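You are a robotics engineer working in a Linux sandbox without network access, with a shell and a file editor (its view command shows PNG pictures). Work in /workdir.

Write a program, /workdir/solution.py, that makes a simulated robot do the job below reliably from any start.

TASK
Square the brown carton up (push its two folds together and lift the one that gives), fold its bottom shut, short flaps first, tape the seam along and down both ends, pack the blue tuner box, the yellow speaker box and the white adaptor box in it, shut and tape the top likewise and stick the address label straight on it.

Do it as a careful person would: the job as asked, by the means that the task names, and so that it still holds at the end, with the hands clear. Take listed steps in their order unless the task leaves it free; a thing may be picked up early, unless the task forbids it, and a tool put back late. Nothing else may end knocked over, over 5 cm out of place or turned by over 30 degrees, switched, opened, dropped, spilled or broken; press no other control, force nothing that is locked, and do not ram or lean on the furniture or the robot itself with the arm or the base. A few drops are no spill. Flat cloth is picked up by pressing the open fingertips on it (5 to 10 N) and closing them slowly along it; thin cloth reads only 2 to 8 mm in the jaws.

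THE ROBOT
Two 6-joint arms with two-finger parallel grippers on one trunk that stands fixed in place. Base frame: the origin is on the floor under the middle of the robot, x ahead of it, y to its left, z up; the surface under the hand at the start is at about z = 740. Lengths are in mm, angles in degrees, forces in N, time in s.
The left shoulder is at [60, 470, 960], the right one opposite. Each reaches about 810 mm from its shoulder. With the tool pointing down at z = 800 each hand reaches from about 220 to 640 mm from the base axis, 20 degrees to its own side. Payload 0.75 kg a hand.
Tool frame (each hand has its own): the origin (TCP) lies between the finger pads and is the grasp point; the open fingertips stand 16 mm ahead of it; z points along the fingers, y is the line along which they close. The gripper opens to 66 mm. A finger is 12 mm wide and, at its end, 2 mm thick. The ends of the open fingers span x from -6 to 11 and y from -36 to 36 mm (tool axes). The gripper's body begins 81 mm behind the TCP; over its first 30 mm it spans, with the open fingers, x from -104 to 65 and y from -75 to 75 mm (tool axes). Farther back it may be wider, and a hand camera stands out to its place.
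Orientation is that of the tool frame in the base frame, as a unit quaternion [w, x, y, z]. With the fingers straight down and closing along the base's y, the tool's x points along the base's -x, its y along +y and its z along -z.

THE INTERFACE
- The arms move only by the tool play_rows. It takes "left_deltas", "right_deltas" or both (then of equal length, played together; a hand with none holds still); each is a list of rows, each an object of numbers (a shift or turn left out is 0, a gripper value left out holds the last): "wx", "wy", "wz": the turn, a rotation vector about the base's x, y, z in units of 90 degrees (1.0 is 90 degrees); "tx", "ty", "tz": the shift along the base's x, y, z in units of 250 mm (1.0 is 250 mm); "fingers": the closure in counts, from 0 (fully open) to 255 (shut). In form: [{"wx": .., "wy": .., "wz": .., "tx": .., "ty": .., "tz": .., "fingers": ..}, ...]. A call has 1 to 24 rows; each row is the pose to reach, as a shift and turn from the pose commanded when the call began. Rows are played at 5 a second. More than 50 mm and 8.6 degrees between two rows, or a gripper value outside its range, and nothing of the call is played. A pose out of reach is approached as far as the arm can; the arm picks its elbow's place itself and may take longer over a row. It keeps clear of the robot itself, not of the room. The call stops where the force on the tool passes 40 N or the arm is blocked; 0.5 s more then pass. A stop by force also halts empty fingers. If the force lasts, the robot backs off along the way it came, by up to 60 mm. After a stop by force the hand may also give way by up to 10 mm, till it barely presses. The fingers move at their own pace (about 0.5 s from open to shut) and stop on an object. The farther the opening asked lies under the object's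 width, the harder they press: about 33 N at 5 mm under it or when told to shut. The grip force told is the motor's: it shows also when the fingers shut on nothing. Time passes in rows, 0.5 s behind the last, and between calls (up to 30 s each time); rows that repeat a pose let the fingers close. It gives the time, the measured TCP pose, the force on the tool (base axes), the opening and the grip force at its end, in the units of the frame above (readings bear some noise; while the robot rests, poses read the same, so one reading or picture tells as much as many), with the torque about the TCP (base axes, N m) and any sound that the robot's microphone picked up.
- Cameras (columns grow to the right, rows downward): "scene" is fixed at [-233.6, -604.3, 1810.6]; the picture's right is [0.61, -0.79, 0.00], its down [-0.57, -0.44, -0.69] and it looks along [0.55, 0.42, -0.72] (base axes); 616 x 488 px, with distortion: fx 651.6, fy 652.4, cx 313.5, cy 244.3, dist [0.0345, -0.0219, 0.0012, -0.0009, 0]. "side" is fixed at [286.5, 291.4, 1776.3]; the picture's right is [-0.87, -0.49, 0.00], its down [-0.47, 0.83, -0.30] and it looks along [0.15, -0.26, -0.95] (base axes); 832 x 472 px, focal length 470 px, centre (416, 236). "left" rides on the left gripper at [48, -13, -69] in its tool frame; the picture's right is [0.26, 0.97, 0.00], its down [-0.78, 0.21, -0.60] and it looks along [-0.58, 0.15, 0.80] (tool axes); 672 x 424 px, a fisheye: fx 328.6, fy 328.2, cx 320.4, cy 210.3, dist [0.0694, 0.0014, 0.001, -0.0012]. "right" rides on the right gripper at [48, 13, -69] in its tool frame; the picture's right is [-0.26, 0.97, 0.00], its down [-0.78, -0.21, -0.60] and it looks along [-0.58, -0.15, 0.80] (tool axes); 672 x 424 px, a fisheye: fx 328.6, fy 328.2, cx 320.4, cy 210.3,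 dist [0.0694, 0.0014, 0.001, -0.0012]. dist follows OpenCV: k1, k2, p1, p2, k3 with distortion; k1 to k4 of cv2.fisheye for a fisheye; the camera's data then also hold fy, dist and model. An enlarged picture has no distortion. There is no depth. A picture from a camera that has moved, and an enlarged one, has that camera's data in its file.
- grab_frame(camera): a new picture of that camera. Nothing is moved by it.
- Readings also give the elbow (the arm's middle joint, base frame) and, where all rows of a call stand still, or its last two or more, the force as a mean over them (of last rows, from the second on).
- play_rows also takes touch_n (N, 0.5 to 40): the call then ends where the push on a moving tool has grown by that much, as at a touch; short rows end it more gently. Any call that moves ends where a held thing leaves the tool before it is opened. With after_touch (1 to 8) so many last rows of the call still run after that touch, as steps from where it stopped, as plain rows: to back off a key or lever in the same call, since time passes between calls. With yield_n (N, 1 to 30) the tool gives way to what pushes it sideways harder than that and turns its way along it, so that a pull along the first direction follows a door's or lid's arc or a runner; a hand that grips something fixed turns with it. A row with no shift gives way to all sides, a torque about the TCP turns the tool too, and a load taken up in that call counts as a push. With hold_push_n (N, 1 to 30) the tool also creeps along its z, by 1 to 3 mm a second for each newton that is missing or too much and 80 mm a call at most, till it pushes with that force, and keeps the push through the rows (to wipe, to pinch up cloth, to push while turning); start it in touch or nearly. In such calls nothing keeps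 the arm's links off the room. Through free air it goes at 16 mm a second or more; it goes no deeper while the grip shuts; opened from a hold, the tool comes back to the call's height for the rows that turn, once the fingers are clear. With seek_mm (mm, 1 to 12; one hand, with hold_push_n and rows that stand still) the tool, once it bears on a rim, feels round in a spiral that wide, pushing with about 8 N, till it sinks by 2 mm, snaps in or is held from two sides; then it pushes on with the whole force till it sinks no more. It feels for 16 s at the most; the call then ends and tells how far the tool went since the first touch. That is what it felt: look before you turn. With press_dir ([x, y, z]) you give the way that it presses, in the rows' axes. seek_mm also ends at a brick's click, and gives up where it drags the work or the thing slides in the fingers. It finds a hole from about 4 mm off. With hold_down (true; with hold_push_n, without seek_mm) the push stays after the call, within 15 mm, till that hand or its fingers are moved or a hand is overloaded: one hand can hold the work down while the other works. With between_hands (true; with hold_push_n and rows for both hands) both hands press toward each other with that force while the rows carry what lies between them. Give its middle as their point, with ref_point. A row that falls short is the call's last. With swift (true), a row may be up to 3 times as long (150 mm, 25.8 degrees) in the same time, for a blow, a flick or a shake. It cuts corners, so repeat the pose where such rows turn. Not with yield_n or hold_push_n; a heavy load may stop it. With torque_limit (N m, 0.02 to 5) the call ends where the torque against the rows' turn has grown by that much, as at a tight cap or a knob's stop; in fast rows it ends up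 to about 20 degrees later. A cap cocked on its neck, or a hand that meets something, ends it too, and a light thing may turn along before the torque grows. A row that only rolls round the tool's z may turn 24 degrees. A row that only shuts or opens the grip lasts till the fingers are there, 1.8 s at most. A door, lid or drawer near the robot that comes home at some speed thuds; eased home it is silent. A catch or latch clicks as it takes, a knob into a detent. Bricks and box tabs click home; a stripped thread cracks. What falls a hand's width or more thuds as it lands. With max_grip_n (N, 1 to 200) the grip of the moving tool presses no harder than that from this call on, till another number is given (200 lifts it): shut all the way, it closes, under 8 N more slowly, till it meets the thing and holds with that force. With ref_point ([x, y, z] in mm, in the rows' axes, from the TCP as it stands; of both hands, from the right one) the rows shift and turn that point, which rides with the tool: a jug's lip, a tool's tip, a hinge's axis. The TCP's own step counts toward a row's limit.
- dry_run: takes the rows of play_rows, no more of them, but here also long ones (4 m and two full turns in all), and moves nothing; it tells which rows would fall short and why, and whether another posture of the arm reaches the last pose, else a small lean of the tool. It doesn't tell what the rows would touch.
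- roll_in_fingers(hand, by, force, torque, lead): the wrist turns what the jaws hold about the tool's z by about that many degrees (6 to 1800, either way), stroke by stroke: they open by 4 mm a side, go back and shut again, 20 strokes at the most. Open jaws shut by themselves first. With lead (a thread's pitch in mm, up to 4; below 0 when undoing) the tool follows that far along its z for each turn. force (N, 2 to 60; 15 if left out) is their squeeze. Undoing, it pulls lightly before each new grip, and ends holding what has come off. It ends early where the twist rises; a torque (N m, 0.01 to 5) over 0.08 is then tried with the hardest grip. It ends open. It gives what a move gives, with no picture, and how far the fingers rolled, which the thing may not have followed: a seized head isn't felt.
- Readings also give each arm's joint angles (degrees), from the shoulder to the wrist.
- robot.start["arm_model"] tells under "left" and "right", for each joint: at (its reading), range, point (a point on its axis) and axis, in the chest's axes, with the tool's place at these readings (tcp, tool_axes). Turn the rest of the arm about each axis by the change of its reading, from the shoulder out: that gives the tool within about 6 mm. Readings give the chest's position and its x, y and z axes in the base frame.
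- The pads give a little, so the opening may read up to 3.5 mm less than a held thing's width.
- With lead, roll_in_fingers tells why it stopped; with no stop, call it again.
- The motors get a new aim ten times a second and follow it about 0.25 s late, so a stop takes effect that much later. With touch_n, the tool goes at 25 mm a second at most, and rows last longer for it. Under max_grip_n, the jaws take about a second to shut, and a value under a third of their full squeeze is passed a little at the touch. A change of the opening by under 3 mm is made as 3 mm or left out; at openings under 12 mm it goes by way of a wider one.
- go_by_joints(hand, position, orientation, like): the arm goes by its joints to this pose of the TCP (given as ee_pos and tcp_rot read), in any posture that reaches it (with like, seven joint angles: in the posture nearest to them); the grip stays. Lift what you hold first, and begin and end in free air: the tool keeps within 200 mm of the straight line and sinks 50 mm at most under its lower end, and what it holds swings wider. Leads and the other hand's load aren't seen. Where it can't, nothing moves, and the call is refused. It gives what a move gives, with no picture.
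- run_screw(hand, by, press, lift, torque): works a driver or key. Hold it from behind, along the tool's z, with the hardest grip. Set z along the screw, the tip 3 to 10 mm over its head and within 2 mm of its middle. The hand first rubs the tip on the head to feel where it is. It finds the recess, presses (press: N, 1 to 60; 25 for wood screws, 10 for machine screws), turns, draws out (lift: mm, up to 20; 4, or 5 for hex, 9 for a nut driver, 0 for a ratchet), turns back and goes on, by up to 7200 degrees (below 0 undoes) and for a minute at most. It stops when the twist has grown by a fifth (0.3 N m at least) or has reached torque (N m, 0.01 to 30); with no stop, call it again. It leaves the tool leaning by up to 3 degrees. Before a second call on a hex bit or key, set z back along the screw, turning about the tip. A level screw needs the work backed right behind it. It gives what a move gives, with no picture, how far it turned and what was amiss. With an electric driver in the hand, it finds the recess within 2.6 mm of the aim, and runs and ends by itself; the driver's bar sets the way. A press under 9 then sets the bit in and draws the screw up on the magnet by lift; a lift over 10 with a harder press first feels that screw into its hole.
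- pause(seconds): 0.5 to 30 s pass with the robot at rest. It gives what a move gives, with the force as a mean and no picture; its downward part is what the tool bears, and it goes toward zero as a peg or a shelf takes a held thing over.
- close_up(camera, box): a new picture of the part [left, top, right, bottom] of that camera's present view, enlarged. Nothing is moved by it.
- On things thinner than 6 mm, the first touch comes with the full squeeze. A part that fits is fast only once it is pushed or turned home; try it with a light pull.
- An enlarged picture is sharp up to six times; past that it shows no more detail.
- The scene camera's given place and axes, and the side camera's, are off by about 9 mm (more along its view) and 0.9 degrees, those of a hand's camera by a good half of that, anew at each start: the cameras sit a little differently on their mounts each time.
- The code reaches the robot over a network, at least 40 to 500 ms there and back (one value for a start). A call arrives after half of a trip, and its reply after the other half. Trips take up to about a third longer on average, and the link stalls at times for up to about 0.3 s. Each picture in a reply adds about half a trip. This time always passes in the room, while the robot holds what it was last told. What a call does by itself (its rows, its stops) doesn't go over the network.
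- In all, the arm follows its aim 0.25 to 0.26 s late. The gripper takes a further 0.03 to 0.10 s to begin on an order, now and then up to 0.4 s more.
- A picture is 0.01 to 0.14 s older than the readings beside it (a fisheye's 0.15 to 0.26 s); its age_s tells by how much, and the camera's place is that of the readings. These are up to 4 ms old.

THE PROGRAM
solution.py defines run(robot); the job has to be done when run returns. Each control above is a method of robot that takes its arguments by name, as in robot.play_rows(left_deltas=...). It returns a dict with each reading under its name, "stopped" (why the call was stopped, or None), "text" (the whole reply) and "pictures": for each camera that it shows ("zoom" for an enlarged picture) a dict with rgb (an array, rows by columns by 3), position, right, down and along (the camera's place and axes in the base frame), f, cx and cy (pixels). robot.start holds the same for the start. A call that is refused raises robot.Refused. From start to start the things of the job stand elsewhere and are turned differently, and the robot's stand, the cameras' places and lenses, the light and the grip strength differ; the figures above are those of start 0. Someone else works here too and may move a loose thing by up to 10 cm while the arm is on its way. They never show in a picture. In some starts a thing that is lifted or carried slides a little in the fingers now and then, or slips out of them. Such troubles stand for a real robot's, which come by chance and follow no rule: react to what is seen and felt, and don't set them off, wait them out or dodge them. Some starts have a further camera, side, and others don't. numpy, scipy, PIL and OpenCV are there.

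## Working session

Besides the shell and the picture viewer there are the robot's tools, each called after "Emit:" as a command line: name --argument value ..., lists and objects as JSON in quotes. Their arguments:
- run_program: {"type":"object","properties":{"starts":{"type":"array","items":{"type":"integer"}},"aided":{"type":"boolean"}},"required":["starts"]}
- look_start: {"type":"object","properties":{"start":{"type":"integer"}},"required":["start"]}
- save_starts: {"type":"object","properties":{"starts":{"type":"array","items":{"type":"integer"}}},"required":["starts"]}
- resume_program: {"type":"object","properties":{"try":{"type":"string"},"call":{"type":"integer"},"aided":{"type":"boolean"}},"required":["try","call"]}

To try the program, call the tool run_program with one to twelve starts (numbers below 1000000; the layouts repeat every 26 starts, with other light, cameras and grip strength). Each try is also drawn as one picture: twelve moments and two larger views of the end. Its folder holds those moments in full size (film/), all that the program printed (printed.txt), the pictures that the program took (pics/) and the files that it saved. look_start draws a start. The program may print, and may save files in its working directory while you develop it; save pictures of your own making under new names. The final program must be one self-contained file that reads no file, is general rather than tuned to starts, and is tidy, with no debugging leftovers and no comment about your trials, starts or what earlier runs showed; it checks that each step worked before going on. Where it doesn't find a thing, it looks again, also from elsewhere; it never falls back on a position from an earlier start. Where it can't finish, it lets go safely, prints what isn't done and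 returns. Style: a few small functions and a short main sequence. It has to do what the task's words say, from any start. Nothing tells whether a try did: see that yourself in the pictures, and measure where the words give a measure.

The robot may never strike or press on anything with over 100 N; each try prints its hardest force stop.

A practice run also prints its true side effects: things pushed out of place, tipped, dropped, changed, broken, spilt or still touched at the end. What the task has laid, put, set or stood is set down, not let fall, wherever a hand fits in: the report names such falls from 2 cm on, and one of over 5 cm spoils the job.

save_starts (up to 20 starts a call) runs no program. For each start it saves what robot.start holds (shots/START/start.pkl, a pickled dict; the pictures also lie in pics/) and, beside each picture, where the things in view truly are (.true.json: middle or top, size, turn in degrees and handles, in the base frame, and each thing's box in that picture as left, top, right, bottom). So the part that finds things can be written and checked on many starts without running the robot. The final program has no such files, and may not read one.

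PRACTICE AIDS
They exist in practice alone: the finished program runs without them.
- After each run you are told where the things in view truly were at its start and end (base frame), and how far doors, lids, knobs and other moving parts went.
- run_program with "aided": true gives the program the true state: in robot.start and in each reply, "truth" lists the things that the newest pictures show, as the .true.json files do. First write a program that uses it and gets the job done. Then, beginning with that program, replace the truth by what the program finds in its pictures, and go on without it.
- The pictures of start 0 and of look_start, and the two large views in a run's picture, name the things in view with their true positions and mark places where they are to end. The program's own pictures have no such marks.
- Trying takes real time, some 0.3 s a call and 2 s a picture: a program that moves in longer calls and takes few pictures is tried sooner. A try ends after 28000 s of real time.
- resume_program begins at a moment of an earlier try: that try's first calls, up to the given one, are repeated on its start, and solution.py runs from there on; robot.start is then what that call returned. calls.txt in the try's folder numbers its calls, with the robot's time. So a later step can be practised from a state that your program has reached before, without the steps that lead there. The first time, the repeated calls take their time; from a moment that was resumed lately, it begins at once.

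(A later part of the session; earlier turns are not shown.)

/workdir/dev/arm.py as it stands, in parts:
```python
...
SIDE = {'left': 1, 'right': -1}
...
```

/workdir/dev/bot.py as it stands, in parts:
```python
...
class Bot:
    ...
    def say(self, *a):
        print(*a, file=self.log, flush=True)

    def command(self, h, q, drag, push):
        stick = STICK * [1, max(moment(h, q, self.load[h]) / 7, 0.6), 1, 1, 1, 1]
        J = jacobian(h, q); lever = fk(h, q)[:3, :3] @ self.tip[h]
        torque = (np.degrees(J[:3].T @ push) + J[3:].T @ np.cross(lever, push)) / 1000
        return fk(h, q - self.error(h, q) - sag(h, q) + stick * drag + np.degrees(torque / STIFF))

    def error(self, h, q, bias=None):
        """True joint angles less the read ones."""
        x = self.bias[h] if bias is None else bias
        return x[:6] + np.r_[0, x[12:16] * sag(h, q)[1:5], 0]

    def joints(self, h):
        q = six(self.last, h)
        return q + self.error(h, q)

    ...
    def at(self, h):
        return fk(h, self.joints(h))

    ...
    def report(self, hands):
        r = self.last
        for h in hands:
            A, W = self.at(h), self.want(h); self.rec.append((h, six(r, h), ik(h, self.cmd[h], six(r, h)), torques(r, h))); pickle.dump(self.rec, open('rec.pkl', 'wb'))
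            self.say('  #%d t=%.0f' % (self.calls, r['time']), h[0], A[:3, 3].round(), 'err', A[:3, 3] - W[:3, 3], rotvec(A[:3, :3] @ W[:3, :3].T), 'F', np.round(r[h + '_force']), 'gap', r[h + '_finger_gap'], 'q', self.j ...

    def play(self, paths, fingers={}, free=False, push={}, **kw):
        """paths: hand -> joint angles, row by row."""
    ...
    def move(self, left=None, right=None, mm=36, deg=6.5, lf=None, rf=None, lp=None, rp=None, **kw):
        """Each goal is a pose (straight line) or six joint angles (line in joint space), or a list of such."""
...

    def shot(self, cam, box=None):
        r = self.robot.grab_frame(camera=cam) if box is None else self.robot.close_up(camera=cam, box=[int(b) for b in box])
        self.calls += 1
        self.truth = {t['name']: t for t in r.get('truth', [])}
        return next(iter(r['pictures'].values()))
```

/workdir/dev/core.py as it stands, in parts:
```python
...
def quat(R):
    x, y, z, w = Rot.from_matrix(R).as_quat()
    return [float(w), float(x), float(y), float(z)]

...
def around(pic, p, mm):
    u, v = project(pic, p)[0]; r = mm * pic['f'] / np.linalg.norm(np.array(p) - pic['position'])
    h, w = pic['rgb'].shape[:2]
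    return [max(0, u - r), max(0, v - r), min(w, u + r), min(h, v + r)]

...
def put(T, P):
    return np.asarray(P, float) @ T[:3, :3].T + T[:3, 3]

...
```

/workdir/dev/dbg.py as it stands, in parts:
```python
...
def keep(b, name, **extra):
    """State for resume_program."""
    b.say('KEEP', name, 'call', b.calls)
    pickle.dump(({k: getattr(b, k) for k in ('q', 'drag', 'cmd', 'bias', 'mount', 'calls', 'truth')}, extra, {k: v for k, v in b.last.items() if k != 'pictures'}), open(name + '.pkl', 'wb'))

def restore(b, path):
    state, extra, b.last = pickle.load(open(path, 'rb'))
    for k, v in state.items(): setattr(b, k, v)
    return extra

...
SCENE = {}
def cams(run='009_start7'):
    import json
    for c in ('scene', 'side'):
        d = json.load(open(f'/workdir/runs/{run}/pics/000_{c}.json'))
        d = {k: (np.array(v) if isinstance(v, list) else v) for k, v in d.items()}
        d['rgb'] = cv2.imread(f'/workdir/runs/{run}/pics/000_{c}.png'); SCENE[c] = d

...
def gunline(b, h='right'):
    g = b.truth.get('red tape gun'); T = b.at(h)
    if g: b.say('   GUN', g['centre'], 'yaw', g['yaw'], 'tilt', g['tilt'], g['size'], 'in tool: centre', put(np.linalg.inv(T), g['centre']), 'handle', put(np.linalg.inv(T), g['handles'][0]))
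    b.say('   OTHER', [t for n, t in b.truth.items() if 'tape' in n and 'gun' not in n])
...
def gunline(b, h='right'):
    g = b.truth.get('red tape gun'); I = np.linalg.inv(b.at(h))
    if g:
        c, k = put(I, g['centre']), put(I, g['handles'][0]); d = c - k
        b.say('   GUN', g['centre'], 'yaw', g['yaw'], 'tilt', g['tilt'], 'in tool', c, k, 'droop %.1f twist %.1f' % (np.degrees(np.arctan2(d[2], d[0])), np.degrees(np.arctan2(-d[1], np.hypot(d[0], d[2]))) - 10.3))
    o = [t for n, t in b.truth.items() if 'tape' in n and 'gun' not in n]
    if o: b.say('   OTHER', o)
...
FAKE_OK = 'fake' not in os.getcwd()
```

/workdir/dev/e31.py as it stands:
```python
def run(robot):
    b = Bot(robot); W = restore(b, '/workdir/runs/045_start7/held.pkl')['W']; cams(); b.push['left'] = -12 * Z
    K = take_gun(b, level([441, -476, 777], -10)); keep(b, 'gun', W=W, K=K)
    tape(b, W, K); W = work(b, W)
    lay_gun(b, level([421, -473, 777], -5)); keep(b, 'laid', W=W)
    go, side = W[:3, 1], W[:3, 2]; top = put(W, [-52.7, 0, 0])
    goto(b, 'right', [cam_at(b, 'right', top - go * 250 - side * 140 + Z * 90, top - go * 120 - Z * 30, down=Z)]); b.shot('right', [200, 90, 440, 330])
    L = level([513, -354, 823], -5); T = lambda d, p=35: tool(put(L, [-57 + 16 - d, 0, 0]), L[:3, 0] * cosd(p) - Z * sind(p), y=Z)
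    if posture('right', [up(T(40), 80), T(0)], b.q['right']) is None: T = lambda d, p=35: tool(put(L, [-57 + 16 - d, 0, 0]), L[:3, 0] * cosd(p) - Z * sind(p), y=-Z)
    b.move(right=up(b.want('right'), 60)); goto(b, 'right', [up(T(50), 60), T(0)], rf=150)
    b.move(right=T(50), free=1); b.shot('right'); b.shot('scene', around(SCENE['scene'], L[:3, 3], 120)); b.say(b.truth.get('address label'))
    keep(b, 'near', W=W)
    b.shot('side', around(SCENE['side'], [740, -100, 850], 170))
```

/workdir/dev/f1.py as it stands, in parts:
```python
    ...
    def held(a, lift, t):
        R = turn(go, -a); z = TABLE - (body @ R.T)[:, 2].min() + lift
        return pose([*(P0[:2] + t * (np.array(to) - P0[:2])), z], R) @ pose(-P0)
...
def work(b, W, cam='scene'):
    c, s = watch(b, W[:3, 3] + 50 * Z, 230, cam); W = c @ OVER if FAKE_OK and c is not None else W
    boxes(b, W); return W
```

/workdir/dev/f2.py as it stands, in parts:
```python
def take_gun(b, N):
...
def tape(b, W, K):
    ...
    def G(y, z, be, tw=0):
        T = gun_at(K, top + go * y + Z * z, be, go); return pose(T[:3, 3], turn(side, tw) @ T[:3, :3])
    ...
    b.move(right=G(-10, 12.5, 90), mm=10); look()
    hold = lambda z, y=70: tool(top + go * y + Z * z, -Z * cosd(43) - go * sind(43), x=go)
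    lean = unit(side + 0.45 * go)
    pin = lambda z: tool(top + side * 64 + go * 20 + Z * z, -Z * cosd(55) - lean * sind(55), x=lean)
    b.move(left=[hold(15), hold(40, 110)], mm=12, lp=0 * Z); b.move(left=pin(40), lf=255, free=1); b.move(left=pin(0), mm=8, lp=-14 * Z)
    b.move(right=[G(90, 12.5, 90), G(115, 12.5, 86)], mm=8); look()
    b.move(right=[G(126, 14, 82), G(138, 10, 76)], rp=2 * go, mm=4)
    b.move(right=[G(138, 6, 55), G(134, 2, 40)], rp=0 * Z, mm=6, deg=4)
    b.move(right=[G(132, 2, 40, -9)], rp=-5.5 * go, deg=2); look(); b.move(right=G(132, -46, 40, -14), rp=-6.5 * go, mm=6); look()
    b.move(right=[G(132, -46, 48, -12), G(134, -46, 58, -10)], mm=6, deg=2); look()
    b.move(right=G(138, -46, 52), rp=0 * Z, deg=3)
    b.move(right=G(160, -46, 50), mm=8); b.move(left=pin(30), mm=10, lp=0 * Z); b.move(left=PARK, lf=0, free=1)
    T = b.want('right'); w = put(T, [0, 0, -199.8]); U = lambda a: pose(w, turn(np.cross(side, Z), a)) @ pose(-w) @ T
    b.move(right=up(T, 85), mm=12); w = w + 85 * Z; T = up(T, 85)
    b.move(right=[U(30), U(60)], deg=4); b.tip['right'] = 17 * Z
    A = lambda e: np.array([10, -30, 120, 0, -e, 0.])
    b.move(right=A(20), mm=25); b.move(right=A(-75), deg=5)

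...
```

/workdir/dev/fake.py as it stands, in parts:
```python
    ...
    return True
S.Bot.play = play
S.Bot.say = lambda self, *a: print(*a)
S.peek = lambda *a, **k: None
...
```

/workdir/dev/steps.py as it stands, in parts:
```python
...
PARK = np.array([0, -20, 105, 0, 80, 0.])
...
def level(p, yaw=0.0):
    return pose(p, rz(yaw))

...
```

View /tmp/m.png

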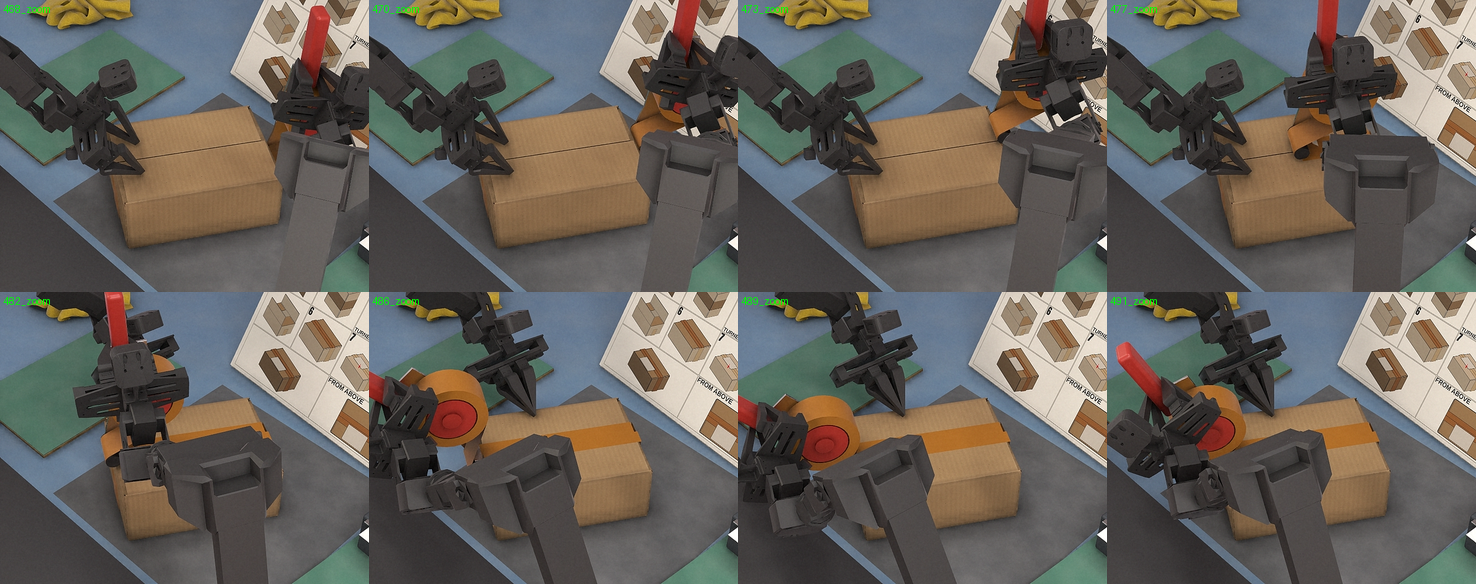

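```bash
cd /workdir; for r in 042 041 040; do echo $r; grep 'heard\|ROLLER' runs/${r}_start7/log.txt | sed 's/err.*t6/t6/; s/  */ /g' | cut -c1-110 | head -24; done; python3 dev/mont.py last $(ls runs/046_start7/pics | grep png | sed 's/.png//' | tail -9 | head -4 | tr '\n' ' ') -c 4 -s 1; ls runs/046_start7/film
```

```text
042
 #201 t=391 r [ 546. -120. 1065.] t6 -1.02 ["right joints allow a turn about the tool's z of: [130.0, -210.0]"
 ROLLER y -139 up -56 side 6 beta 93 droop -6.4 twist -14.3 
 #203 t=395 r [ 547. -118. 1116.] t6 -1.21 ["right joints allow a turn about the tool's z of: [130.0, -220.0]"
 ROLLER y -138 up -10 side 9 beta 95 droop -5.9 twist -18.2 
 ROLLER y -121 up 16 side 11 beta 90 droop -5.3 twist -0.9 
 #208 t=403 r [ 517. -93. 1139.] t6 0.22 ["right joints allow a turn about the tool's z of: [150.0, -190.0]", 
 #209 t=405 r [ 504. -83. 1140.] t6 0.11 ["right joints allow a turn about the tool's z of: [160.0, -190.0]", 
 ROLLER y -91 up 10 side 6 beta 91 droop -6.1 twist 0.0 
 #211 t=408 r [ 440. -25. 1138.] t6 0.16 ["right joints allow a turn about the tool's z of: [180.0, -170.0]", 
 ROLLER y -8 up 11 side 3 beta 90 droop -6.3 twist -0.2 
 #216 t=421 r [ 336. 70. 1138.] t6 0.51 ["right joints allow a turn about the tool's z of: [210.0, -140.0]", '
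 ROLLER y 130 up 2 side -9 beta 88 droop -9.4 twist 1.6 
 ROLLER y 147 up 4 side -6 beta 78 droop -8.4 twist 1.2 
 ROLLER y 132 up -7 side -6 beta 41 droop -8.3 twist 0.4 
 ROLLER y 133 up -16 side -3 beta 46 droop -7.9 twist 13.5 
 #224 t=437 r [ 226. 176. 1033.] t6 1.16 ["right joints allow a turn about the tool's z of: [280.0, -70.0]", '
 ROLLER y 132 up -62 side -1 beta 45 droop -6.5 twist 17.7 
 #226 t=441 r [ 264. 143. 1071.] t6 0.70 ["right joints allow a turn about the tool's z of: [250.0, -90.0]", '
 ROLLER y 143 up -55 side 3 beta 64 droop -7.1 twist 18.1 
041
 ROLLER y -139 up -71 side 2 beta 100 droop -7.2 twist -1.5 
 ROLLER y -138 up -69 side 4 beta 100 droop -6.8 twist -7.0 
 ROLLER y -138 up -65 side 7 beta 99 droop -6.0 twist -13.0 
 ROLLER y -138 up -61 side 6 beta 99 droop -5.8 twist -18.1 
 ROLLER y -135 up -55 side 7 beta 100 droop -5.3 twist -20.8 
 ROLLER y -135 up -48 side 6 beta 100 droop -5.5 twist -23.4 
 #212 t=405 r [ 560. -133. 1073.] err [ 0.1 2.8 -3. ] [-4.1 -2.8 -1.1] F [ 7. -7. -12.] gap 30.3 q [ 30. 20. 1
 ROLLER y -132 up -44 side 4 beta 102 droop -5.6 twist -23.8 
 ROLLER y -114 up -43 side 3 beta 107 droop -5.1 twist -19.1 
 ROLLER y -116 up -41 side 2 beta 108 droop -5.1 twist -14.7 
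 ROLLER y -116 up -37 side 2 beta 111 droop -5.2 twist -10.5 
 ROLLER y -115 up -31 side 6 beta 112 droop -4.6 twist -5.3 
040
 ROLLER y -138 up -65 side 6 beta 94 droop -6.3 twist -19.0 
 ROLLER y -137 up -16 side 8 beta 90 droop -6.2 twist -13.4 
 ROLLER y -114 up 16 side 11 beta 93 droop -5.5 twist -0.7 
 #207 t=401 r [ 518. -93. 1140.] err [-0.1 3.9 6.6] [1.9 0.2 0.3] F [5. 3. 4.] gap 21.7 q [ 35. 13. 102. -20. 
 #208 t=403 r [ 503. -82. 1140.] err [-1.8 2.5 6.7] [ 1.1 -0.4 0.5] F [9. 5. 2.] gap 21.7 q [ 38. 12. 103. -17
 ROLLER y -92 up 11 side 7 beta 90 droop -5.8 twist -0.2 
 #210 t=406 r [ 441. -26. 1139.] err [-1. 0.8 5.8] [ 0.9 -0.2 0.4] F [2. 1. 2.] gap 21.7 q [ 50. 11. 105. 5. -
 ROLLER y -8 up 11 side 5 beta 91 droop -6.0 twist 0.2 
 #215 t=419 r [ 334. 73. 1131.] err [-6.5 5.5 -3.6] [0.8 0.9 0.9] F [-4. -5. -3.] gap 21.8 q [ 70. 17. 97. 36.
 ROLLER y 132 up 0 side -11 beta 89 droop -9.3 twist 1.5 
 ROLLER y 148 up -16 side -11 beta 78 droop -8.9 twist 1.0 
 ROLLER y 133 up -27 side -7 beta 43 droop -8.5 twist 0.9 
 ROLLER y 133 up -83 side -8 beta 43 droop -8.2 twist 7.7 
 ROLLER y 158 up -71 side -9 beta 65 droop -9.5 twist 8.0 
 #230 t=455 r [ 143. 97. 1201.] err [0.4 4.6 3. ] [-0.8 -0.8 0.3] F [ -1. -13. -2.] gap 22.2 q [ 85. 38. 81. 1
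/workdir/runs/046_start7 4 (2464, 488)
00_689s.png
01_728s.png
02_728s.png
03_766s.png
04_766s.png
05_808s.png
06_808s.png
07_852s.png
08_852s.png
09_900s.png
10_900s.png
11_921s.png
```

```bash
cd /workdir; grep -o '#[0-9]* t=[0-9]*\|heard[^'"'"']*' runs/042_start7/log.txt | grep -B1 heard | tr '\n' ' '; python3 - <<'E'
import cv2,numpy as np
r='/workdir/runs/046_start7/'
a=[cv2.imread(r+'pics/%s_zoom.png'%n) for n in ('468','470','473')]
a=[cv2.resize(i[100:330,380:616],None,fx=2,fy=2,interpolation=cv2.INTER_CUBIC) for i in a]
f=cv2.imread(r+'film/11_921s.png'); print(f.shape); f=cv2.resize(f,None,fx=460/f.shape[0],fy=460/f.shape[0])
cv2.imwrite('/tmp/m.png',np.hstack(a+[f]))
E
```

```text
#201 t=391 heard: rip #203 t=395 heard: rip -- #208 t=403 heard: rip #209 t=405 heard: rip #211 t=408 heard: rip, rip -- #216 t=421 heard: rip, rip, rip -- #224 t=437 heard: rip, rip #226 t=441 heard: snap (400, 640, 3)
```

View /tmp/m.png

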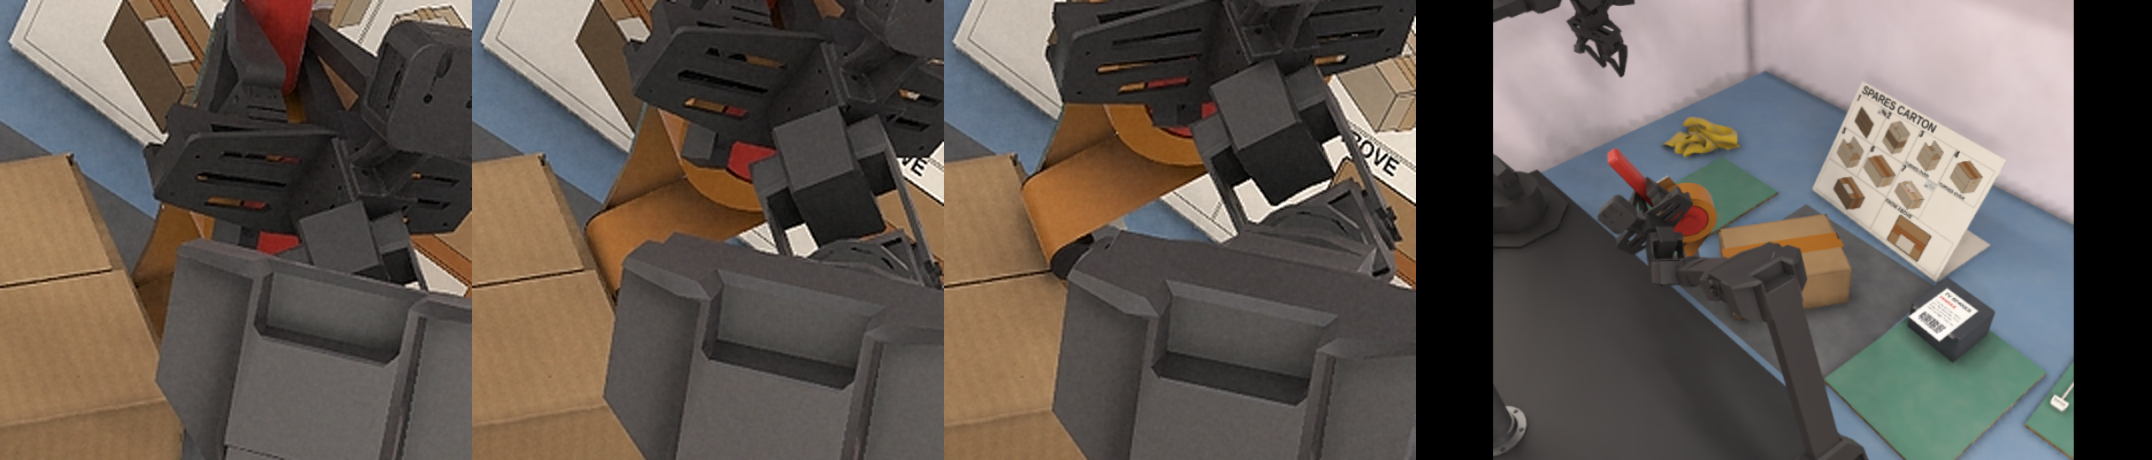

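```bash
cd /workdir/dev; python3 - <<'E'
s=open('f2.py').read()
s=s.replace("-55, 94","-45, 94").replace("G(132, -46, 40, -14), rp=-6.5","G(132, -32, 38, -17), rp=-6").replace("[G(132, -46, 48, -12), G(134, -46, 58, -10)]","[G(132, -34, 48, -14), G(134, -36, 58, -12)]").replace("G(138, -46, 52)","G(138, -38, 52)").replace("G(160, -46, 50)","G(160, -38, 50)").replace("G(132, 2, 40, -9)","G(132, 4, 38, -11)")
s=s.replace("b.move(right=[U(30), U(60)], deg=4)","b.move(right=[U(30)], deg=4)")
open('f2.py','w').write(s)
s=open('e31.py').read()
s=s.replace("""W = restore(b, '/workdir/runs/045_start7/held.pkl')['W']; cams(); b.push['left'] = -12 * Z
    K = take_gun(b, level([441, -476, 777], -10)); keep(b, 'gun', W=W, K=K)
""","""e = restore(b, '/workdir/runs/046_start7/gun.pkl'); W, K = e['W'], e['K']; cams(); b.push['left'] = -12 * Z; b.load['right'] = 0.37
""")
open('e31.py','w').write(s)
E
./mk.sh core.py arm.py see.py bot.py steps.py dbg.py f1.py f2.py e31.py; python3 fake.py 2>&1 | grep '#\|Err\|ik' | sed 's/  */ /g; s/\. / /g' | cut -c1-150 | tail -16 | head -6
```

```text
 #420 n=4 r q [ 85 34 106 23 -60 -55.] low 156 tip 156 oboard 234 | 152
 #421 n=4 l q [ 33 34 93 -109 -51 68.] low 107 tip 106 white 106 | 141
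 #422 n=31 l q [ 0 -20 105 0 80 0.] low 142 tip 142 white 133 | 279
 #423 n=8 r q [ 85 23 105 27 -49 -62.] low 166 tip 166 oboard 241 | 284
 #424 n=8 r q [ 85 23 105 15 -77 -59.] low 233 tip 233 oboard 304 | 315
 #425 n=29 r q [ 10 -30 120 0 -20 0.] low 246 tip 246 white 361 | 736
```

Emit:
resume_program --try "046_start7" --call 390 --aided true

```text
start 7: the program crashed; ended at 938 s after 43 calls; force stops 3, the hardest at 50 N; side effects: spares gun is still touched; picture: runs/047_start7/film.png
truly, at the start (base frame, mm): brown carton middle [391.0, 70.0, 742.0], turned -90.0 degrees; blue tuner box middle [547.0, 318.0, 768.0], turned -86.0 degrees; brown carton inside top [346.0, 70.0, 829.0], turned -90.0 degrees; yellow speaker box middle [452.0, 317.0, 766.0], turned -89.0 degrees; white adaptor box middle [352.0, 316.0, 772.0], turned -92.0 degrees; address label middle [513.0, -354.0, 823.0], turned -95.0 degrees; brown carton back wall middle [391.0, -100.0, 752.0], turned to 178.0 degrees (shut 90.0, open 0.0); brown carton back bottom flap middle [298.0, -100.0, 752.0], turned to 0.1 degrees (shut 90.0, open 0.0); brown carton right wall middle [392.0, -135.0, 745.0], turned to 2.0 degrees (shut 90.0, open 0.0); brown carton right bottom flap middle [302.0, -136.0, 745.0], turned to -0.1 degrees (shut 90.0, open 0.0); brown carton back top flap middle [485.0, -99.0, 752.0], turned to 0.1 degrees (shut 90.0, open 0.0); order board middle [442.0, 317.0, 744.0], turned -89.0 degrees; brown carton right top flap middle [482.0, -135.0, 745.0], turned to -0.1 degrees (shut 90.0, open 0.0); brown carton front bottom flap middle [297.0, 69.0, 742.0], turned to -0.0 degrees (shut 90.0, open 0.0); brown carton left wall middle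 [390.0, 105.0, 749.0], turned to 2.0 degrees (shut 90.0, open 0.0); brown carton left bottom flap middle [300.0, 105.0, 749.0], turned to 0.1 degrees (shut 90.0, open 0.0)
truly, at the end (base frame, mm): brown carton middle [448.0, 53.0, 792.0], turned -32.0 degrees; address label middle [514.0, -353.0, 823.0], turned -95.0 degrees; red tape gun middle [432.0, -474.0, 847.0], turned 89.0 degrees; white lead plug middle [545.0, -596.0, 752.0], turned -87.0 degrees; packing board middle [440.0, -403.0, 744.0], turned -95.0 degrees; grey lead plug middle [533.0, -656.0, 752.0], turned -148.0 degrees; label feeder middle [540.0, -356.0, 785.0], turned -95.0 degrees; white lead middle [639.0, -594.0, 751.0]; grey lead middle [640.0, -654.0, 751.0]; lead board middle [639.0, -650.0, 744.0], turned -89.0 degrees; blue lead middle [640.0, -709.0, 750.0]; white lead plug middle [733.0, -594.0, 752.0], turned -177.0 degrees; grey lead plug middle [746.0, -654.0, 752.0], turned -174.0 degrees; blue lead plug middle [776.0, -709.0, 752.0], turned -169.0 degrees; brown carton back wall middle [360.0, -97.0, 792.0], turned to 91.8 degrees (shut 90.0, open 0.0)
truly, parts that move: brown carton back wall turns from 90 (shut) to 0 (open) degrees: 178 at the start, 91.8 to 178 on the way, 91.8 at the end; brown carton back bottom flap turns from 90 (shut) to 0 (open) degrees: 0.1 at the start, 0.1 to 90.1 on the way, 90 at the end; brown carton right wall turns from 90 (shut) to 0 (open) degrees: 2 at the start, 2 to 88.2 on the way, 88.2 at the end; brown carton right bottom flap turns from 90 (shut) to 0 (open) degrees: -0.1 at the start, -0.1 to -0.1 on the way, -0.1 at the end; brown carton back top flap turns from 90 (shut) to 0 (open) degrees: 0.1 at the start, 0.1 to 90.3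 on the way, 90.3 at the end; brown carton right top flap turns from 90 (shut) to 0 (open) degrees: -0.1 at the start, -0.1 to 91.2 on the way, 91.2 at the end; brown carton front bottom flap turns from 90 (shut) to 0 (open) degrees: -0 at the start, -0 to -0 on the way, -0 at the end; brown carton left wall turns from 90 (shut) to 0 (open) degrees: 2 at the start, 2 to 88.2 on the way, 88.2 at the end
Traceback (most recent call last):
  File "solution.py", line 702, in run
    lay_gun(b, level([421, -473, 777], -5)); keep(b, 'laid', W=W)
    ~~~~~~~^^^^^^^^^^^^^^^^^^^^^^^^^^^^^^^^
  File "solution.py", line 698, in lay_gun
    b.move(right=[H(0)] * 3, rf=60); b.load['right'] = 0; b.move(right=H(0, 200), mm=20)
    ~~~~~~^^^^^^^^^^^^^^^^^^^^^^^^^
  File "solution.py", line 418, in move
    Ts = [fk(h, q) for q in [paths[h][-1]] + leg(h, 8)]
                                             ~~~^^^^^^
  File "solution.py", line 413, in leg
    if q is None or (q < LIMITS[:, 0]).any() or (q > LIMITS[:, 1]).any(): raise ValueError('%s out of reach %s %s' % (h, g[:3, 3], q))
                                                                          ^^^^^^^^^^^^^^^^^^^^^^^^^^^^^^^^^^^^^^^^^^^^^^^^^^^^^^^^^^^^
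ValueError: right out of reach [ 369.7 -485.6  773. ] [ -2.9  18.1 129.6 180.  -32.2   8.1]
```

```bash
cd /workdir/dev; sed 's/  */ /g; s/\. / /g' ../runs/047_start7/log.txt | grep 'ROLL\|KEEP\|heard\|GUN\|#42[3-9]\|#43' | sed 's/err.*F/F/' | cut -c1-170; python3 mont.py last $(ls ../runs/047_start7/pics | grep png | sed 's/.png//' | tail -1 | tr '\n' ' ') -c 4 -s .6;  python3 - <<'E'
import cv2,numpy as np,glob
f=sorted(glob.glob('/workdir/runs/047_start7/film/*'))[-3:]
cv2.imwrite('/tmp/m.png',np.hstack([cv2.imread(i)[:,60:580] for i in f]))
E
```

```text
 ROLLER y -173 up 76 side -4 droop -10.3 twist 0.0
 #395 t=856 r [ 556 -114 987.] F [ 15 2 -11.] gap 25.6 q [ 27 35 101 -32 -61 40.] t6 -1.02 ['heard: rip']
 ROLLER y -138 up -48 side 6 droop -8.5 twist -15.2
 #397 t=859 r [ 556 -114 1027.] F [ 7 -4 -12.] gap 27.6 q [ 27 30 101 -32 -56 47.] t6 -1.25 ['heard: rip']
 ROLLER y -139 up -10 side 13 droop -6.1 twist -20.4
 ROLLER y -119 up 14 side 13 droop -6.8 twist -0.7
 #402 t=867 r [ 526 -96 1053.] F [7 2 6.] gap 21.8 q [ 30 26 103 -34 -57 28.] t6 0.17 ['heard: rip']
 #403 t=868 r [ 507 -84 1053.] F [ 9 4 -1.] gap 21.8 q [ 32 25 106 -31 -57 25.] t6 0.19 ['heard: rip']
 #404 t=871 r [ 435 -40 1052.] F [ 8 5 -2.] gap 21.8 q [ 44 20 113 -18 -56 14.] t6 0.20 ['heard: rip, rip']
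 ROLLER y -1 up 11 side 6 droop -7.7 twist 0.6
 #409 t=882 r [ 327 26 1055.] F [ 5 -6 -0.] gap 23.1 q [ 64 19 115 7 -55 -11.] t6 -0.70 ['heard: rip, rip']
 ROLLER y 75 up 11 side 3 droop -8.4 twist -6.7
 #413 t=893 r [ 261 78 1018.] F [-1 -0 0.] gap 22.0 q [ 75 26 111 17 -57 -59.] stopped in row 17 (left hand): the force on the tool passed its limit at 40 N (the reading 
 ROLLER y 58 up 13 side -41 droop -21.1 twist 0.5
 ROLLER y 17 up 58 side -40 droop -20.6 twist -4.2
 ROLLER y 54 up 10 side -31 droop -20.1 twist -3.4
 #422 t=914 l [ 435 480 1139.] F [10 -4 3.] gap 66.0 q [ 23 -2 92 -51 92 62.] t6 0.03 ['heard: rip']
 #423 t=916 l [ 299 475 1140.] F [ 9 -2 5.] gap 66.0 q [ 22 -17 98 -31 111 46.] t6 0.07 
 #424 t=919 r [ 250 96 1094.] F [ -1 -0 -12.] gap 21.7 q [ 78 21 103 27 -50 -63.] t6 0.25 
 #425 t=922 r [ 228 55 1189.] F [ -3 -10 -2.] gap 21.8 q [ 78 21 103 16 -78 -58.] t6 0.20 ['heard: snap']
 #426 t=927 r [ 457 -362 1320.] F [ 9 3 -1.] gap 21.7 q [ 16 -25 117 3 -24 -5.] t6 0.10 
 #427 t=929 r [ 449 -400 1322.] F [9 2 0.] gap 21.7 q [ 11 -29 118 3 -20 -1.] t6 0.10 
 #428 t=931 r [ 459 -401 1249.] F [ 8 2 -1.] gap 21.8 q [ 10 -29 119 8 2 -7.] t6 0.07 ["right hand out of reach, approached as far as the arm can: row 5 (row 5: the arm c
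 #430 t=932 r [ 459 -401 1246.] F [ 6 2 -6.] gap 21.7 q [ 10 -29 119 9 3 -7.] t6 0.05 ["right hand out of reach, approached as far as the arm can: row 1 (row 1: the arm c
 #431 t=934 r [ 459 -400 1246.] F [ 5 2 -5.] gap 21.7 q [ 10 -29 119 9 3 -8.] t6 0.02 ["right hand out of reach, approached as far as the arm can: row 1 (row 1: the arm c
 #432 t=935 r [ 459 -400 1246.] F [ 5 1 -6.] gap 21.7 q [ 10 -29 119 9 3 -8.] t6 0.02 ["right hand out of reach, approached as far as the arm can: row 1 (row 1: the arm c
 #433 t=938 r [ 433 -531 871.] F [-12 -4 4.] gap 29.0 q [ 15 28 147 53 -79 48.] stopped in row 11 (right hand): the force on the tool passed its limit at 50 N (the readin
/workdir/runs/047_start7 1 (369, 292)
```

View /tmp/m.png

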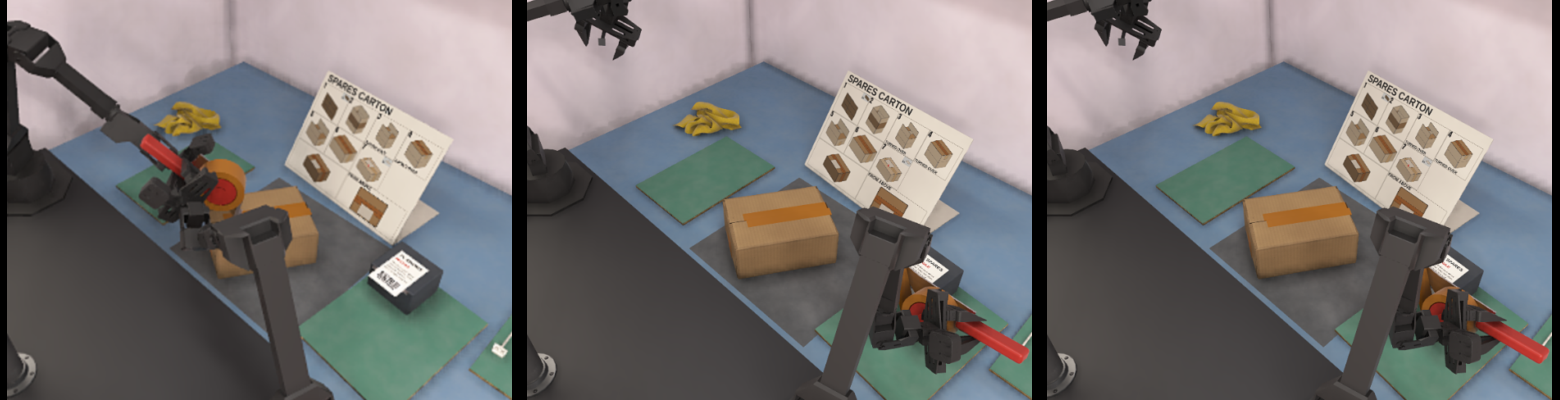

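```bash
cd /workdir/dev; sed 's/  */ /g; s/\. / /g' ../runs/047_start7/log.txt | grep '#40[5-9]\|#41[0-4]\|#428' | cut -c1-420; sed 's/  */ /g; s/\. / /g' ../runs/046_start7/log.txt | grep '#40[5-9]' | cut -c1-200; python3 mont.py last $(ls ../runs/047_start7/pics | grep png | sed 's/.png//' | sed -n '5,7p' | tr '\n' ' ') -c 4 -s .8
```

```text
 #406 t=874 l [299 44 896.] err [ 0.1 0.5 -1.8] [0.3 0.1 0.1] F [ 4 -10 -4.] gap 65.7 q [ 71 16 112 -61 29 88.] t6 -0.06 
 #407 t=876 l [341 50 897.] err [-80.2 -7.9 2.1] [ 7.4 3.2 43.6] F [ 2 -2 -1.] gap 20.8 q [ 57 15 117 -65 1 68.] t6 -0.06 ["left hand out of reach, approached as far as the arm can: row 4 (row 4: the arm can't take that pose from this posture; short by 5.0 mm and 2.0 degrees)"]
 #408 t=877 l [341 51 896.] err [-80.1 -7.5 41.8] [ 7.3 3.3 43.3] F [-1 -2 0.] gap 0.0 q [ 56 15 117 -62 1 64.] t6 -0.05 ["left hand out of reach, approached as far as the arm can: row 1 (row 1: the arm can't take that pose from this posture; short by 15.0 mm and 8.0 degrees)"]
 #409 t=882 r [ 327 26 1055.] err [ 7 -5.6 6.1] [-0.4 -1.8 -1 ] F [ 5 -6 -0.] gap 23.1 q [ 64 19 115 7 -55 -11.] t6 -0.70 ['heard: rip, rip']
 #411 t=887 r [ 326 35 1052.] err [ 53.9 -27.1 5.6] [ 1 0.6 -6.4] F [ 15 -28 0.] gap 22.0 q [ 66 20 113 15 -55 -24.] t6 -0.41 
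 #412 t=889 r [ 328 37 1052.] err [145.1 -80.7 59.5] [20.3 25.7 -7.8] F [-0 -1 -2.] gap 21.8 q [ 67 21 112 17 -56 -30.] stopped in row 6 (right hand): the arm was blocked (hand on the other arm); the commanded t6 0.17 ['stopped in row 6 (right hand): the arm was blocked (hand on the other arm); the commanded pose is now the measured one']
 #413 t=893 r [ 261 78 1018.] err [ 80.3 -41.1 27.8] [11 13.2 -5.2] F [-1 -0 0.] gap 22.0 q [ 75 26 111 17 -57 -59.] stopped in row 17 (left hand): the force on the tool passed its limit at 40 N (the reading t6 0.09 ['heard: snap', 'stopped in row 17 (left hand): the force on the tool passed its limit at 40 N (the readings are from after the stop); the commanded pose is now the measured one']
 #428 t=931 r [ 459 -401 1249.] err [149.5 25.1 192.8] [ 13.8 -72.5 -0.9] F [ 8 2 -1.] gap 21.8 q [ 10 -29 119 8 2 -7.] t6 0.07 ["right hand out of reach, approached as far as the arm can: row 5 (row 5: the arm can't take that pose from this posture; short by 7.0 mm and 2.0 degrees)"]
 #406 t=874 l [299 43 895.] err [ 0.1 -0.2 -2.1] [ 0.4 0.1 -0.1] F [ 4 -10 -5.] gap 65.7 q [ 71 17 112 -61 29 87.] t6 -0.07 
 #407 t=877 l [340 50 896.] err [-80.8 -7.8 1.7] [ 7.6 3.1 43.5] F [ 1 -3 0.] gap 4.3 q [ 57 15 117 -61 1 64.] t6 -0.03 ["left hand out of reach, approached as far as the arm can: row 4 (row 4: the ar
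 #408 t=880 l [416 58 859.] err [-5.1 0.3 4.4] [-0.6 1.7 0.6] F [-8 4 18.] gap 0.0 q [ 33 36 94 -105 -51 64.] t6 0.12 
 #409 t=884 r [ 316 34 1051.] err [-5.7 1.1 2.7] [0.5 1.1 0.8] F [-2 -3 -3.] gap 21.8 q [ 65 19 115 7 -54 -8.] t6 0.19 ['heard: rip, rip, rip']
/workdir/runs/047_start7 3 (1476, 390)
```

View /tmp/m.png

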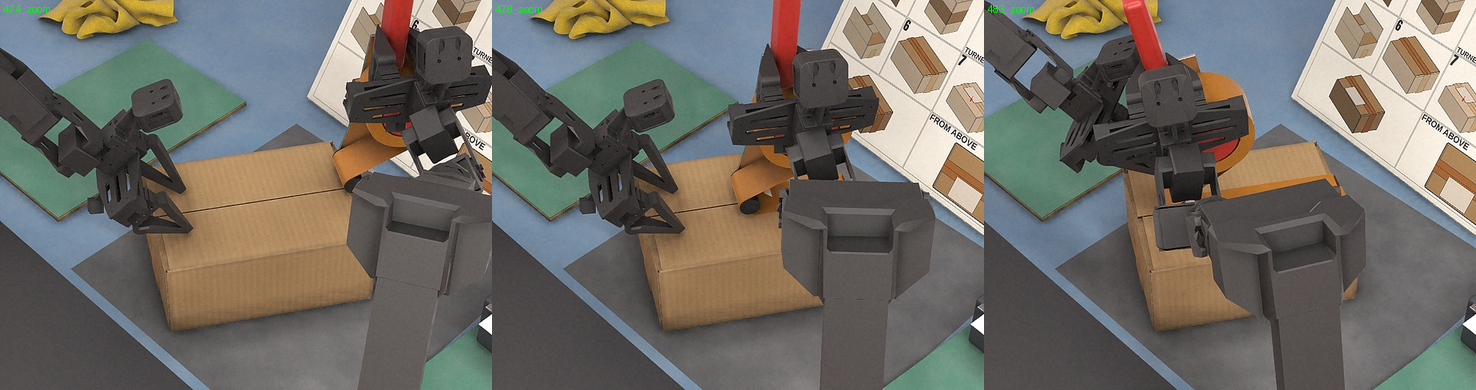

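```bash
cd /workdir/dev
tail -4 ../runs/046_start7/calls.txt | cut -c1-200; python3 - <<'E'
s=open('bot.py').read()
s=s.replace("    def shot(self, cam","""    def swing(self, h, q):
        \"\"\"By the robot's own joint move: the only way through the straight wrist.\"\"\"
        drag = np.clip((q - self.q[h]) / 0.15, -1, 1); T = self.command(h, q, drag, np.zeros(3))
        self.last = self.robot.go_by_joints(hand=h, position=T[:3, 3].tolist(), orientation=quat(T[:3, :3]), like=np.insert(q - self.error(h, q), 2, 0).tolist())
        self.q[h], self.drag[h], self.cmd[h], self.push[h] = q, drag, T, np.zeros(3); self.calls += 1
        self.report([h])

    def shot(self, cam""")
open('bot.py','w').write(s)
s=open('fake.py').read()
s=s.replace("S.Bot.play = play","S.Bot.play = play\nS.Bot.swing = lambda self, h, q: play(self, {h: list(np.linspace(self.q[h], q, 12))})")
open('fake.py','w').write(s)
s=open('e31.py').read()
s=s.replace("""b.push['left'] = -12 * Z; b.load['right'] = 0.37
    tape(b, W, K); W = work(b, W)
""","""b.load['right'] = 0.37; b.calls = 424
    if FAKE_OK: b.last = robot.start
    for h in SIDE: b.q[h] = b.joints(h)
    b.swing('left', PARK); b.swing('right', np.array([10, -30, 120, 0, -20, 0.]))
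    def see(): b.shot('scene', around(SCENE['scene'], put(b.at('right'), [40, 0, 0]), 200)); gunline(b)
    see(); b.swing('right', np.array([10, -30, 120, 0, 75, 0.])); see(); W = work(b, W)
""")
open('e31.py','w').write(s)
E
./mk.sh core.py arm.py see.py bot.py steps.py dbg.py f1.py f2.py e31.py; python3 fake.py 2>&1 | grep '#\|Err\|ik' | sed 's/  */ /g; s/\. / /g' | cut -c1-150 | head -4
```

```text
421 909.7 s play_rows
422 915.9 s play_rows
423 918.2 s play_rows
424 920.7 s play_rows
 #425 n=12 l q [ 0 -20 105 0 80 0.] low 123 tip 102 white 150 | 734
 #426 n=12 r q [ 10 -30 120 0 -20 0.] low 467 tip 467 feeder 412 | 736
 #428 n=12 r q [ 10 -30 120 0 75 0.] low 361 tip 298 feeder 261 | 746
 #431 n=25 r q [ -3 7 86 0 87 -172.] low 362 tip 279 feeder 208 | 813
```

Emit:
resume_program --try "046_start7" --call 424 --aided true

```text
start 7: the program crashed; ended at 926 s after 4 calls; force stops 0; side effects: spares gun is still touched; picture: runs/048_start7/film.png
truly, at the start (base frame, mm): brown carton middle [391.0, 70.0, 742.0], turned -90.0 degrees; blue tuner box middle [547.0, 318.0, 768.0], turned -86.0 degrees; brown carton inside top [346.0, 70.0, 829.0], turned -90.0 degrees; yellow speaker box middle [452.0, 317.0, 766.0], turned -89.0 degrees; white adaptor box middle [352.0, 316.0, 772.0], turned -92.0 degrees; address label middle [513.0, -354.0, 823.0], turned -95.0 degrees; brown carton back wall middle [391.0, -100.0, 752.0], turned to 178.0 degrees (shut 90.0, open 0.0); brown carton back bottom flap middle [298.0, -100.0, 752.0], turned to 0.1 degrees (shut 90.0, open 0.0); brown carton right wall middle [392.0, -135.0, 745.0], turned to 2.0 degrees (shut 90.0, open 0.0); brown carton right bottom flap middle [302.0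, -136.0, 745.0], turned to -0.1 degrees (shut 90.0, open 0.0); brown carton back top flap middle [485.0, -99.0, 752.0], turned to 0.1 degrees (shut 90.0, open 0.0); order board middle [442.0, 317.0, 744.0], turned -89.0 degrees; brown carton right top flap middle [482.0, -135.0, 745.0], turned to -0.1 degrees (shut 90.0, open 0.0); brown carton front bottom flap middle [297.0, 69.0, 742.0], turned to -0.0 degrees (shut 90.0, open 0.0); brown carton left wall middle [390.0, 105.0, 749.0], turned to 2.0 degrees (shut 90.0, open 0.0); brown carton left bottom flap middle [300.0, 105.0, 749.0], turned to 0.1 degrees (shut 90.0, open 0.0)
truly, at the end (base frame, mm): brown carton middle [448.0, 53.0, 792.0], turned -32.0 degrees; address label middle [513.0, -354.0, 823.0], turned -95.0 degrees; red tape gun middle [469.0, -416.0, 1245.0], turned 15.0 degrees; order board middle [442.0, 317.0, 744.0], turned -89.0 degrees; yellow cloth middle [620.0, 534.0, 760.0], its own corners [[527.0, 603.0, 741.0], [562.0, 502.0, 741.0], [683.0, 439.0, 741.0], [613.0, 620.0, 758.0]], 22% lying open
truly, parts that move: brown carton back wall turns from 90 (shut) to 0 (open) degrees: 178 at the start, 91.8 to 178 on the way, 91.8 at the end; brown carton back bottom flap turns from 90 (shut) to 0 (open) degrees: 0.1 at the start, 0.1 to 0.1 on the way, 0.1 at the end; brown carton right wall turns from 90 (shut) to 0 (open) degrees: 2 at the start, 2 to 88.2 on the way, 88.2 at the end; brown carton right bottom flap turns from 90 (shut) to 0 (open) degrees: -0.1 at the start, -0.1 to -0.1 on the way, -0.1 at the end; brown carton back top flap turns from 90 (shut) to 0 (open) degrees: 0.1 at the start, 0.1 to 90.3 on the way, 90.2 at the end; brown carton right top flap turns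 from 90 (shut) to 0 (open) degrees: -0.1 at the start, -0.1 to 91.1 on the way, 91.1 at the end; brown carton front bottom flap turns from 90 (shut) to 0 (open) degrees: -0 at the start, -0 to -0 on the way, -0 at the end; brown carton left wall turns from 90 (shut) to 0 (open) degrees: 2 at the start, 2 to 88.2 on the way, 88.2 at the end
Traceback (most recent call last):
  File "solution.py", line 712, in run
    see(); b.swing('right', np.array([10, -30, 120, 0, 75, 0.])); see(); W = work(b, W)
           ~~~~~~~^^^^^^^^^^^^^^^^^^^^^^^^^^^^^^^^^^^^^^^^^^^^^^
  File "solution.py", line 426, in swing
    self.last = self.robot.go_by_joints(hand=h, position=T[:3, 3].tolist(), orientation=quat(T[:3, :3]), like=np.insert(q - self.error(h, q), 2, 0).tolist())
                ~~~~~~~~~~~~~~~~~~~~~~~^^^^^^^^^^^^^^^^^^^^^^^^^^^^^^^^^^^^^^^^^^^^^^^^^^^^^^^^^^^^^^^^^^^^^^^^^^^^^^^^^^^^^^^^^^^^^^^^^^^^^^^^^^^^^^^^^^^^^^
Refused: it found no way there; nothing moved
```

```bash
cd /workdir/dev; sed 's/  */ /g; s/\. / /g' ../runs/048_start7/log.txt | cut -c1-260; python3 - <<'E'
s=open('e31.py').read()
s=s.replace("see(); b.swing('right', np.array([10, -30, 120, 0, 75, 0.])); see(); W = work(b, W)","""see()
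    for q in ([10, -20, 110, 0, 30, 0.], [10, -20, 110, 0, 60, -90.]):
        try: b.swing('right', np.array(q)); see(); break
        except robot.Refused as e: b.say(q, e); b.calls += 1
    else: b.move(right=np.array([10, -30, 120, 0, 50, 0.]), deg=5)
    W = work(b, W)""")
open('e31.py','w').write(s)
E
./mk.sh core.py arm.py see.py bot.py steps.py dbg.py f1.py f2.py e31.py; python3 fake.py 2>&1 | grep '#\|Err\|ik' | sed 's/  */ /g; s/\. / /g' | cut -c1-150 | head -4
```

```text
 #425 t=922 l [ 364 471 1096.] err [-0.2 0.5 0.8] [-0.1 -0.2 0.2] F [-7 2 -6.] gap 65.7 q [ -0 -20 105 0 80 0.] t6 -0.01 
 #426 t=924 r [ 451 -400 1310.] err [ 7.7 2.4 -7.9] [-0.1 1.2 0.1] F [10 3 -1.] gap 21.8 q [ 10 -29 120 0 -20 -0.] t6 0.15 
 GUN [469.0, -416.0, 1245.0] yaw 15.0 tilt 102 in tool [ 66.3 -19 -7 ] [-27.2 -4.2 3.9] droop -6.7 twist -1.3
 #425 n=12 l q [ 0 -20 105 0 80 0.] low 123 tip 102 white 150 | 734
 #426 n=12 r q [ 10 -30 120 0 -20 0.] low 467 tip 467 feeder 412 | 736
 #428 n=12 r q [ 10 -20 110 0 30 0.] low 399 tip 399 feeder 323 | 726
 #431 n=28 r q [ -3 7 86 0 87 -172.] low 362 tip 279 feeder 208 | 813
```

Emit:
resume_program --try "046_start7" --call 424 --aided true

```text
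start 7: the program ran to its end; ended at 967 s after 22 calls; force stops 0; side effects: none; picture: runs/049_start7/film.png
truly, at the start (base frame, mm): brown carton middle [391.0, 70.0, 742.0], turned -90.0 degrees; blue tuner box middle [547.0, 318.0, 768.0], turned -86.0 degrees; brown carton inside top [346.0, 70.0, 829.0], turned -90.0 degrees; yellow speaker box middle [452.0, 317.0, 766.0], turned -89.0 degrees; white adaptor box middle [352.0, 316.0, 772.0], turned -92.0 degrees; address label middle [513.0, -354.0, 823.0], turned -95.0 degrees; brown carton back wall middle [391.0, -100.0, 752.0], turned to 178.0 degrees (shut 90.0, open 0.0); brown carton back bottom flap middle [298.0, -100.0, 752.0], turned to 0.1 degrees (shut 90.0, open 0.0); brown carton right wall middle [392.0, -135.0, 745.0], turned to 2.0 degrees (shut 90.0, open 0.0); brown carton right bottom flap middle [302.0, -136.0, 745.0], turned to -0.1 degrees (shut 90.0, open 0.0); brown carton back top flap middle [485.0, -99.0, 752.0], turned to 0.1 degrees (shut 90.0, open 0.0); order board middle [442.0, 317.0, 744.0], turned -89.0 degrees; brown carton right top flap middle [482.0, -135.0, 745.0], turned to -0.1 degrees (shut 90.0, open 0.0); brown carton front bottom flap middle [297.0, 69.0, 742.0], turned to -0.0 degrees (shut 90.0, open 0.0); brown carton left wall middle [390.0, 105.0, 749.0], turned to 2.0 degrees (shut 90.0, open 0.0); brown carton left bottom flap middle [300.0, 105.0, 749.0], turned to 0.1 degrees (shut 90.0, open 0.0)
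truly, at the end (base frame, mm): brown carton middle [448.0, 53.0, 792.0], turned -32.0 degrees; address label middle [513.0, -354.0, 823.0], turned -95.0 degrees; packing board middle [439.0, -403.0, 744.0], turned -95.0 degrees; label feeder middle [539.0, -356.0, 785.0], turned -95.0 degrees; red tape gun middle [438.0, -478.0, 777.0], turned -10.0 degrees; brown carton back wall middle [360.0, -97.0, 792.0], turned to 91.8 degrees (shut 90.0, open 0.0); brown carton right wall middle [508.0, -87.0, 792.0], turned to 88.2 degrees (shut 90.0, open 0.0); brown carton right top flap middle [470.0, -65.0, 838.0], turned to 91.1 degrees (shut 90.0, open 0.0); brown carton back top flap middle [383.0, -60.0, 843.0], turned to 90.2 degrees (shut 90.0, open 0.0); white lead plug middle [545.0, -596.0, 752.0], turned -87.0 degrees; grey lead plug middle [533.0, -656.0, 752.0], turned -148.0 degrees; white lead middle [639.0, -594.0, 751.0]; brown carton front top flap middle [425.0, 16.0, 843.0], turned to 90.3 degrees (shut 90.0, open 0.0); brown carton left top flap middle [338.0, 21.0, 839.0], turned to 90.0 degrees (shut 90.0, open 0.0); brown carton front bottom flap middle [425.0, 16.0, 742.0], turned to 90.0 degrees (shut 90.0, open 0.0); blue lead plug middle [503.0, -711.0, 752.0], turned -57.0 degrees
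truly, parts that move: brown carton back wall turns from 90 (shut) to 0 (open) degrees: 178 at the start, 91.8 to 178 on the way, 91.8 at the end; brown carton back bottom flap turns from 90 (shut) to 0 (open) degrees: 0.1 at the start, 0.1 to 90 on the way, 90 at the end; brown carton right wall turns from 90 (shut) to 0 (open) degrees: 2 at the start, 2 to 88.2 on the way, 88.2 at the end; brown carton right bottom flap turns from 90 (shut) to 0 (open) degrees: -0.1 at the start, -0.1 to 95.2 on the way, 95.2 at the end; brown carton back top flap turns from 90 (shut) to 0 (open) degrees: 0.1 at the start, 0.1 to 90.2 on the way, 90.2 at the end; brown carton right top flap turns from 90 (shut) to 0 (open) degrees: -0.1 at the start, -0.1 to 91.1 on the way, 91.1 at the end; brown carton front bottom flap turns from 90 (shut) to 0 (open) degrees: -0 at the start, -0 to 90 on the way, 90 at the end; brown carton left wall turns from 90 (shut) to 0 (open) degrees: 2 at the start, 2 to 88.2 on the way, 88.2 at the end
```

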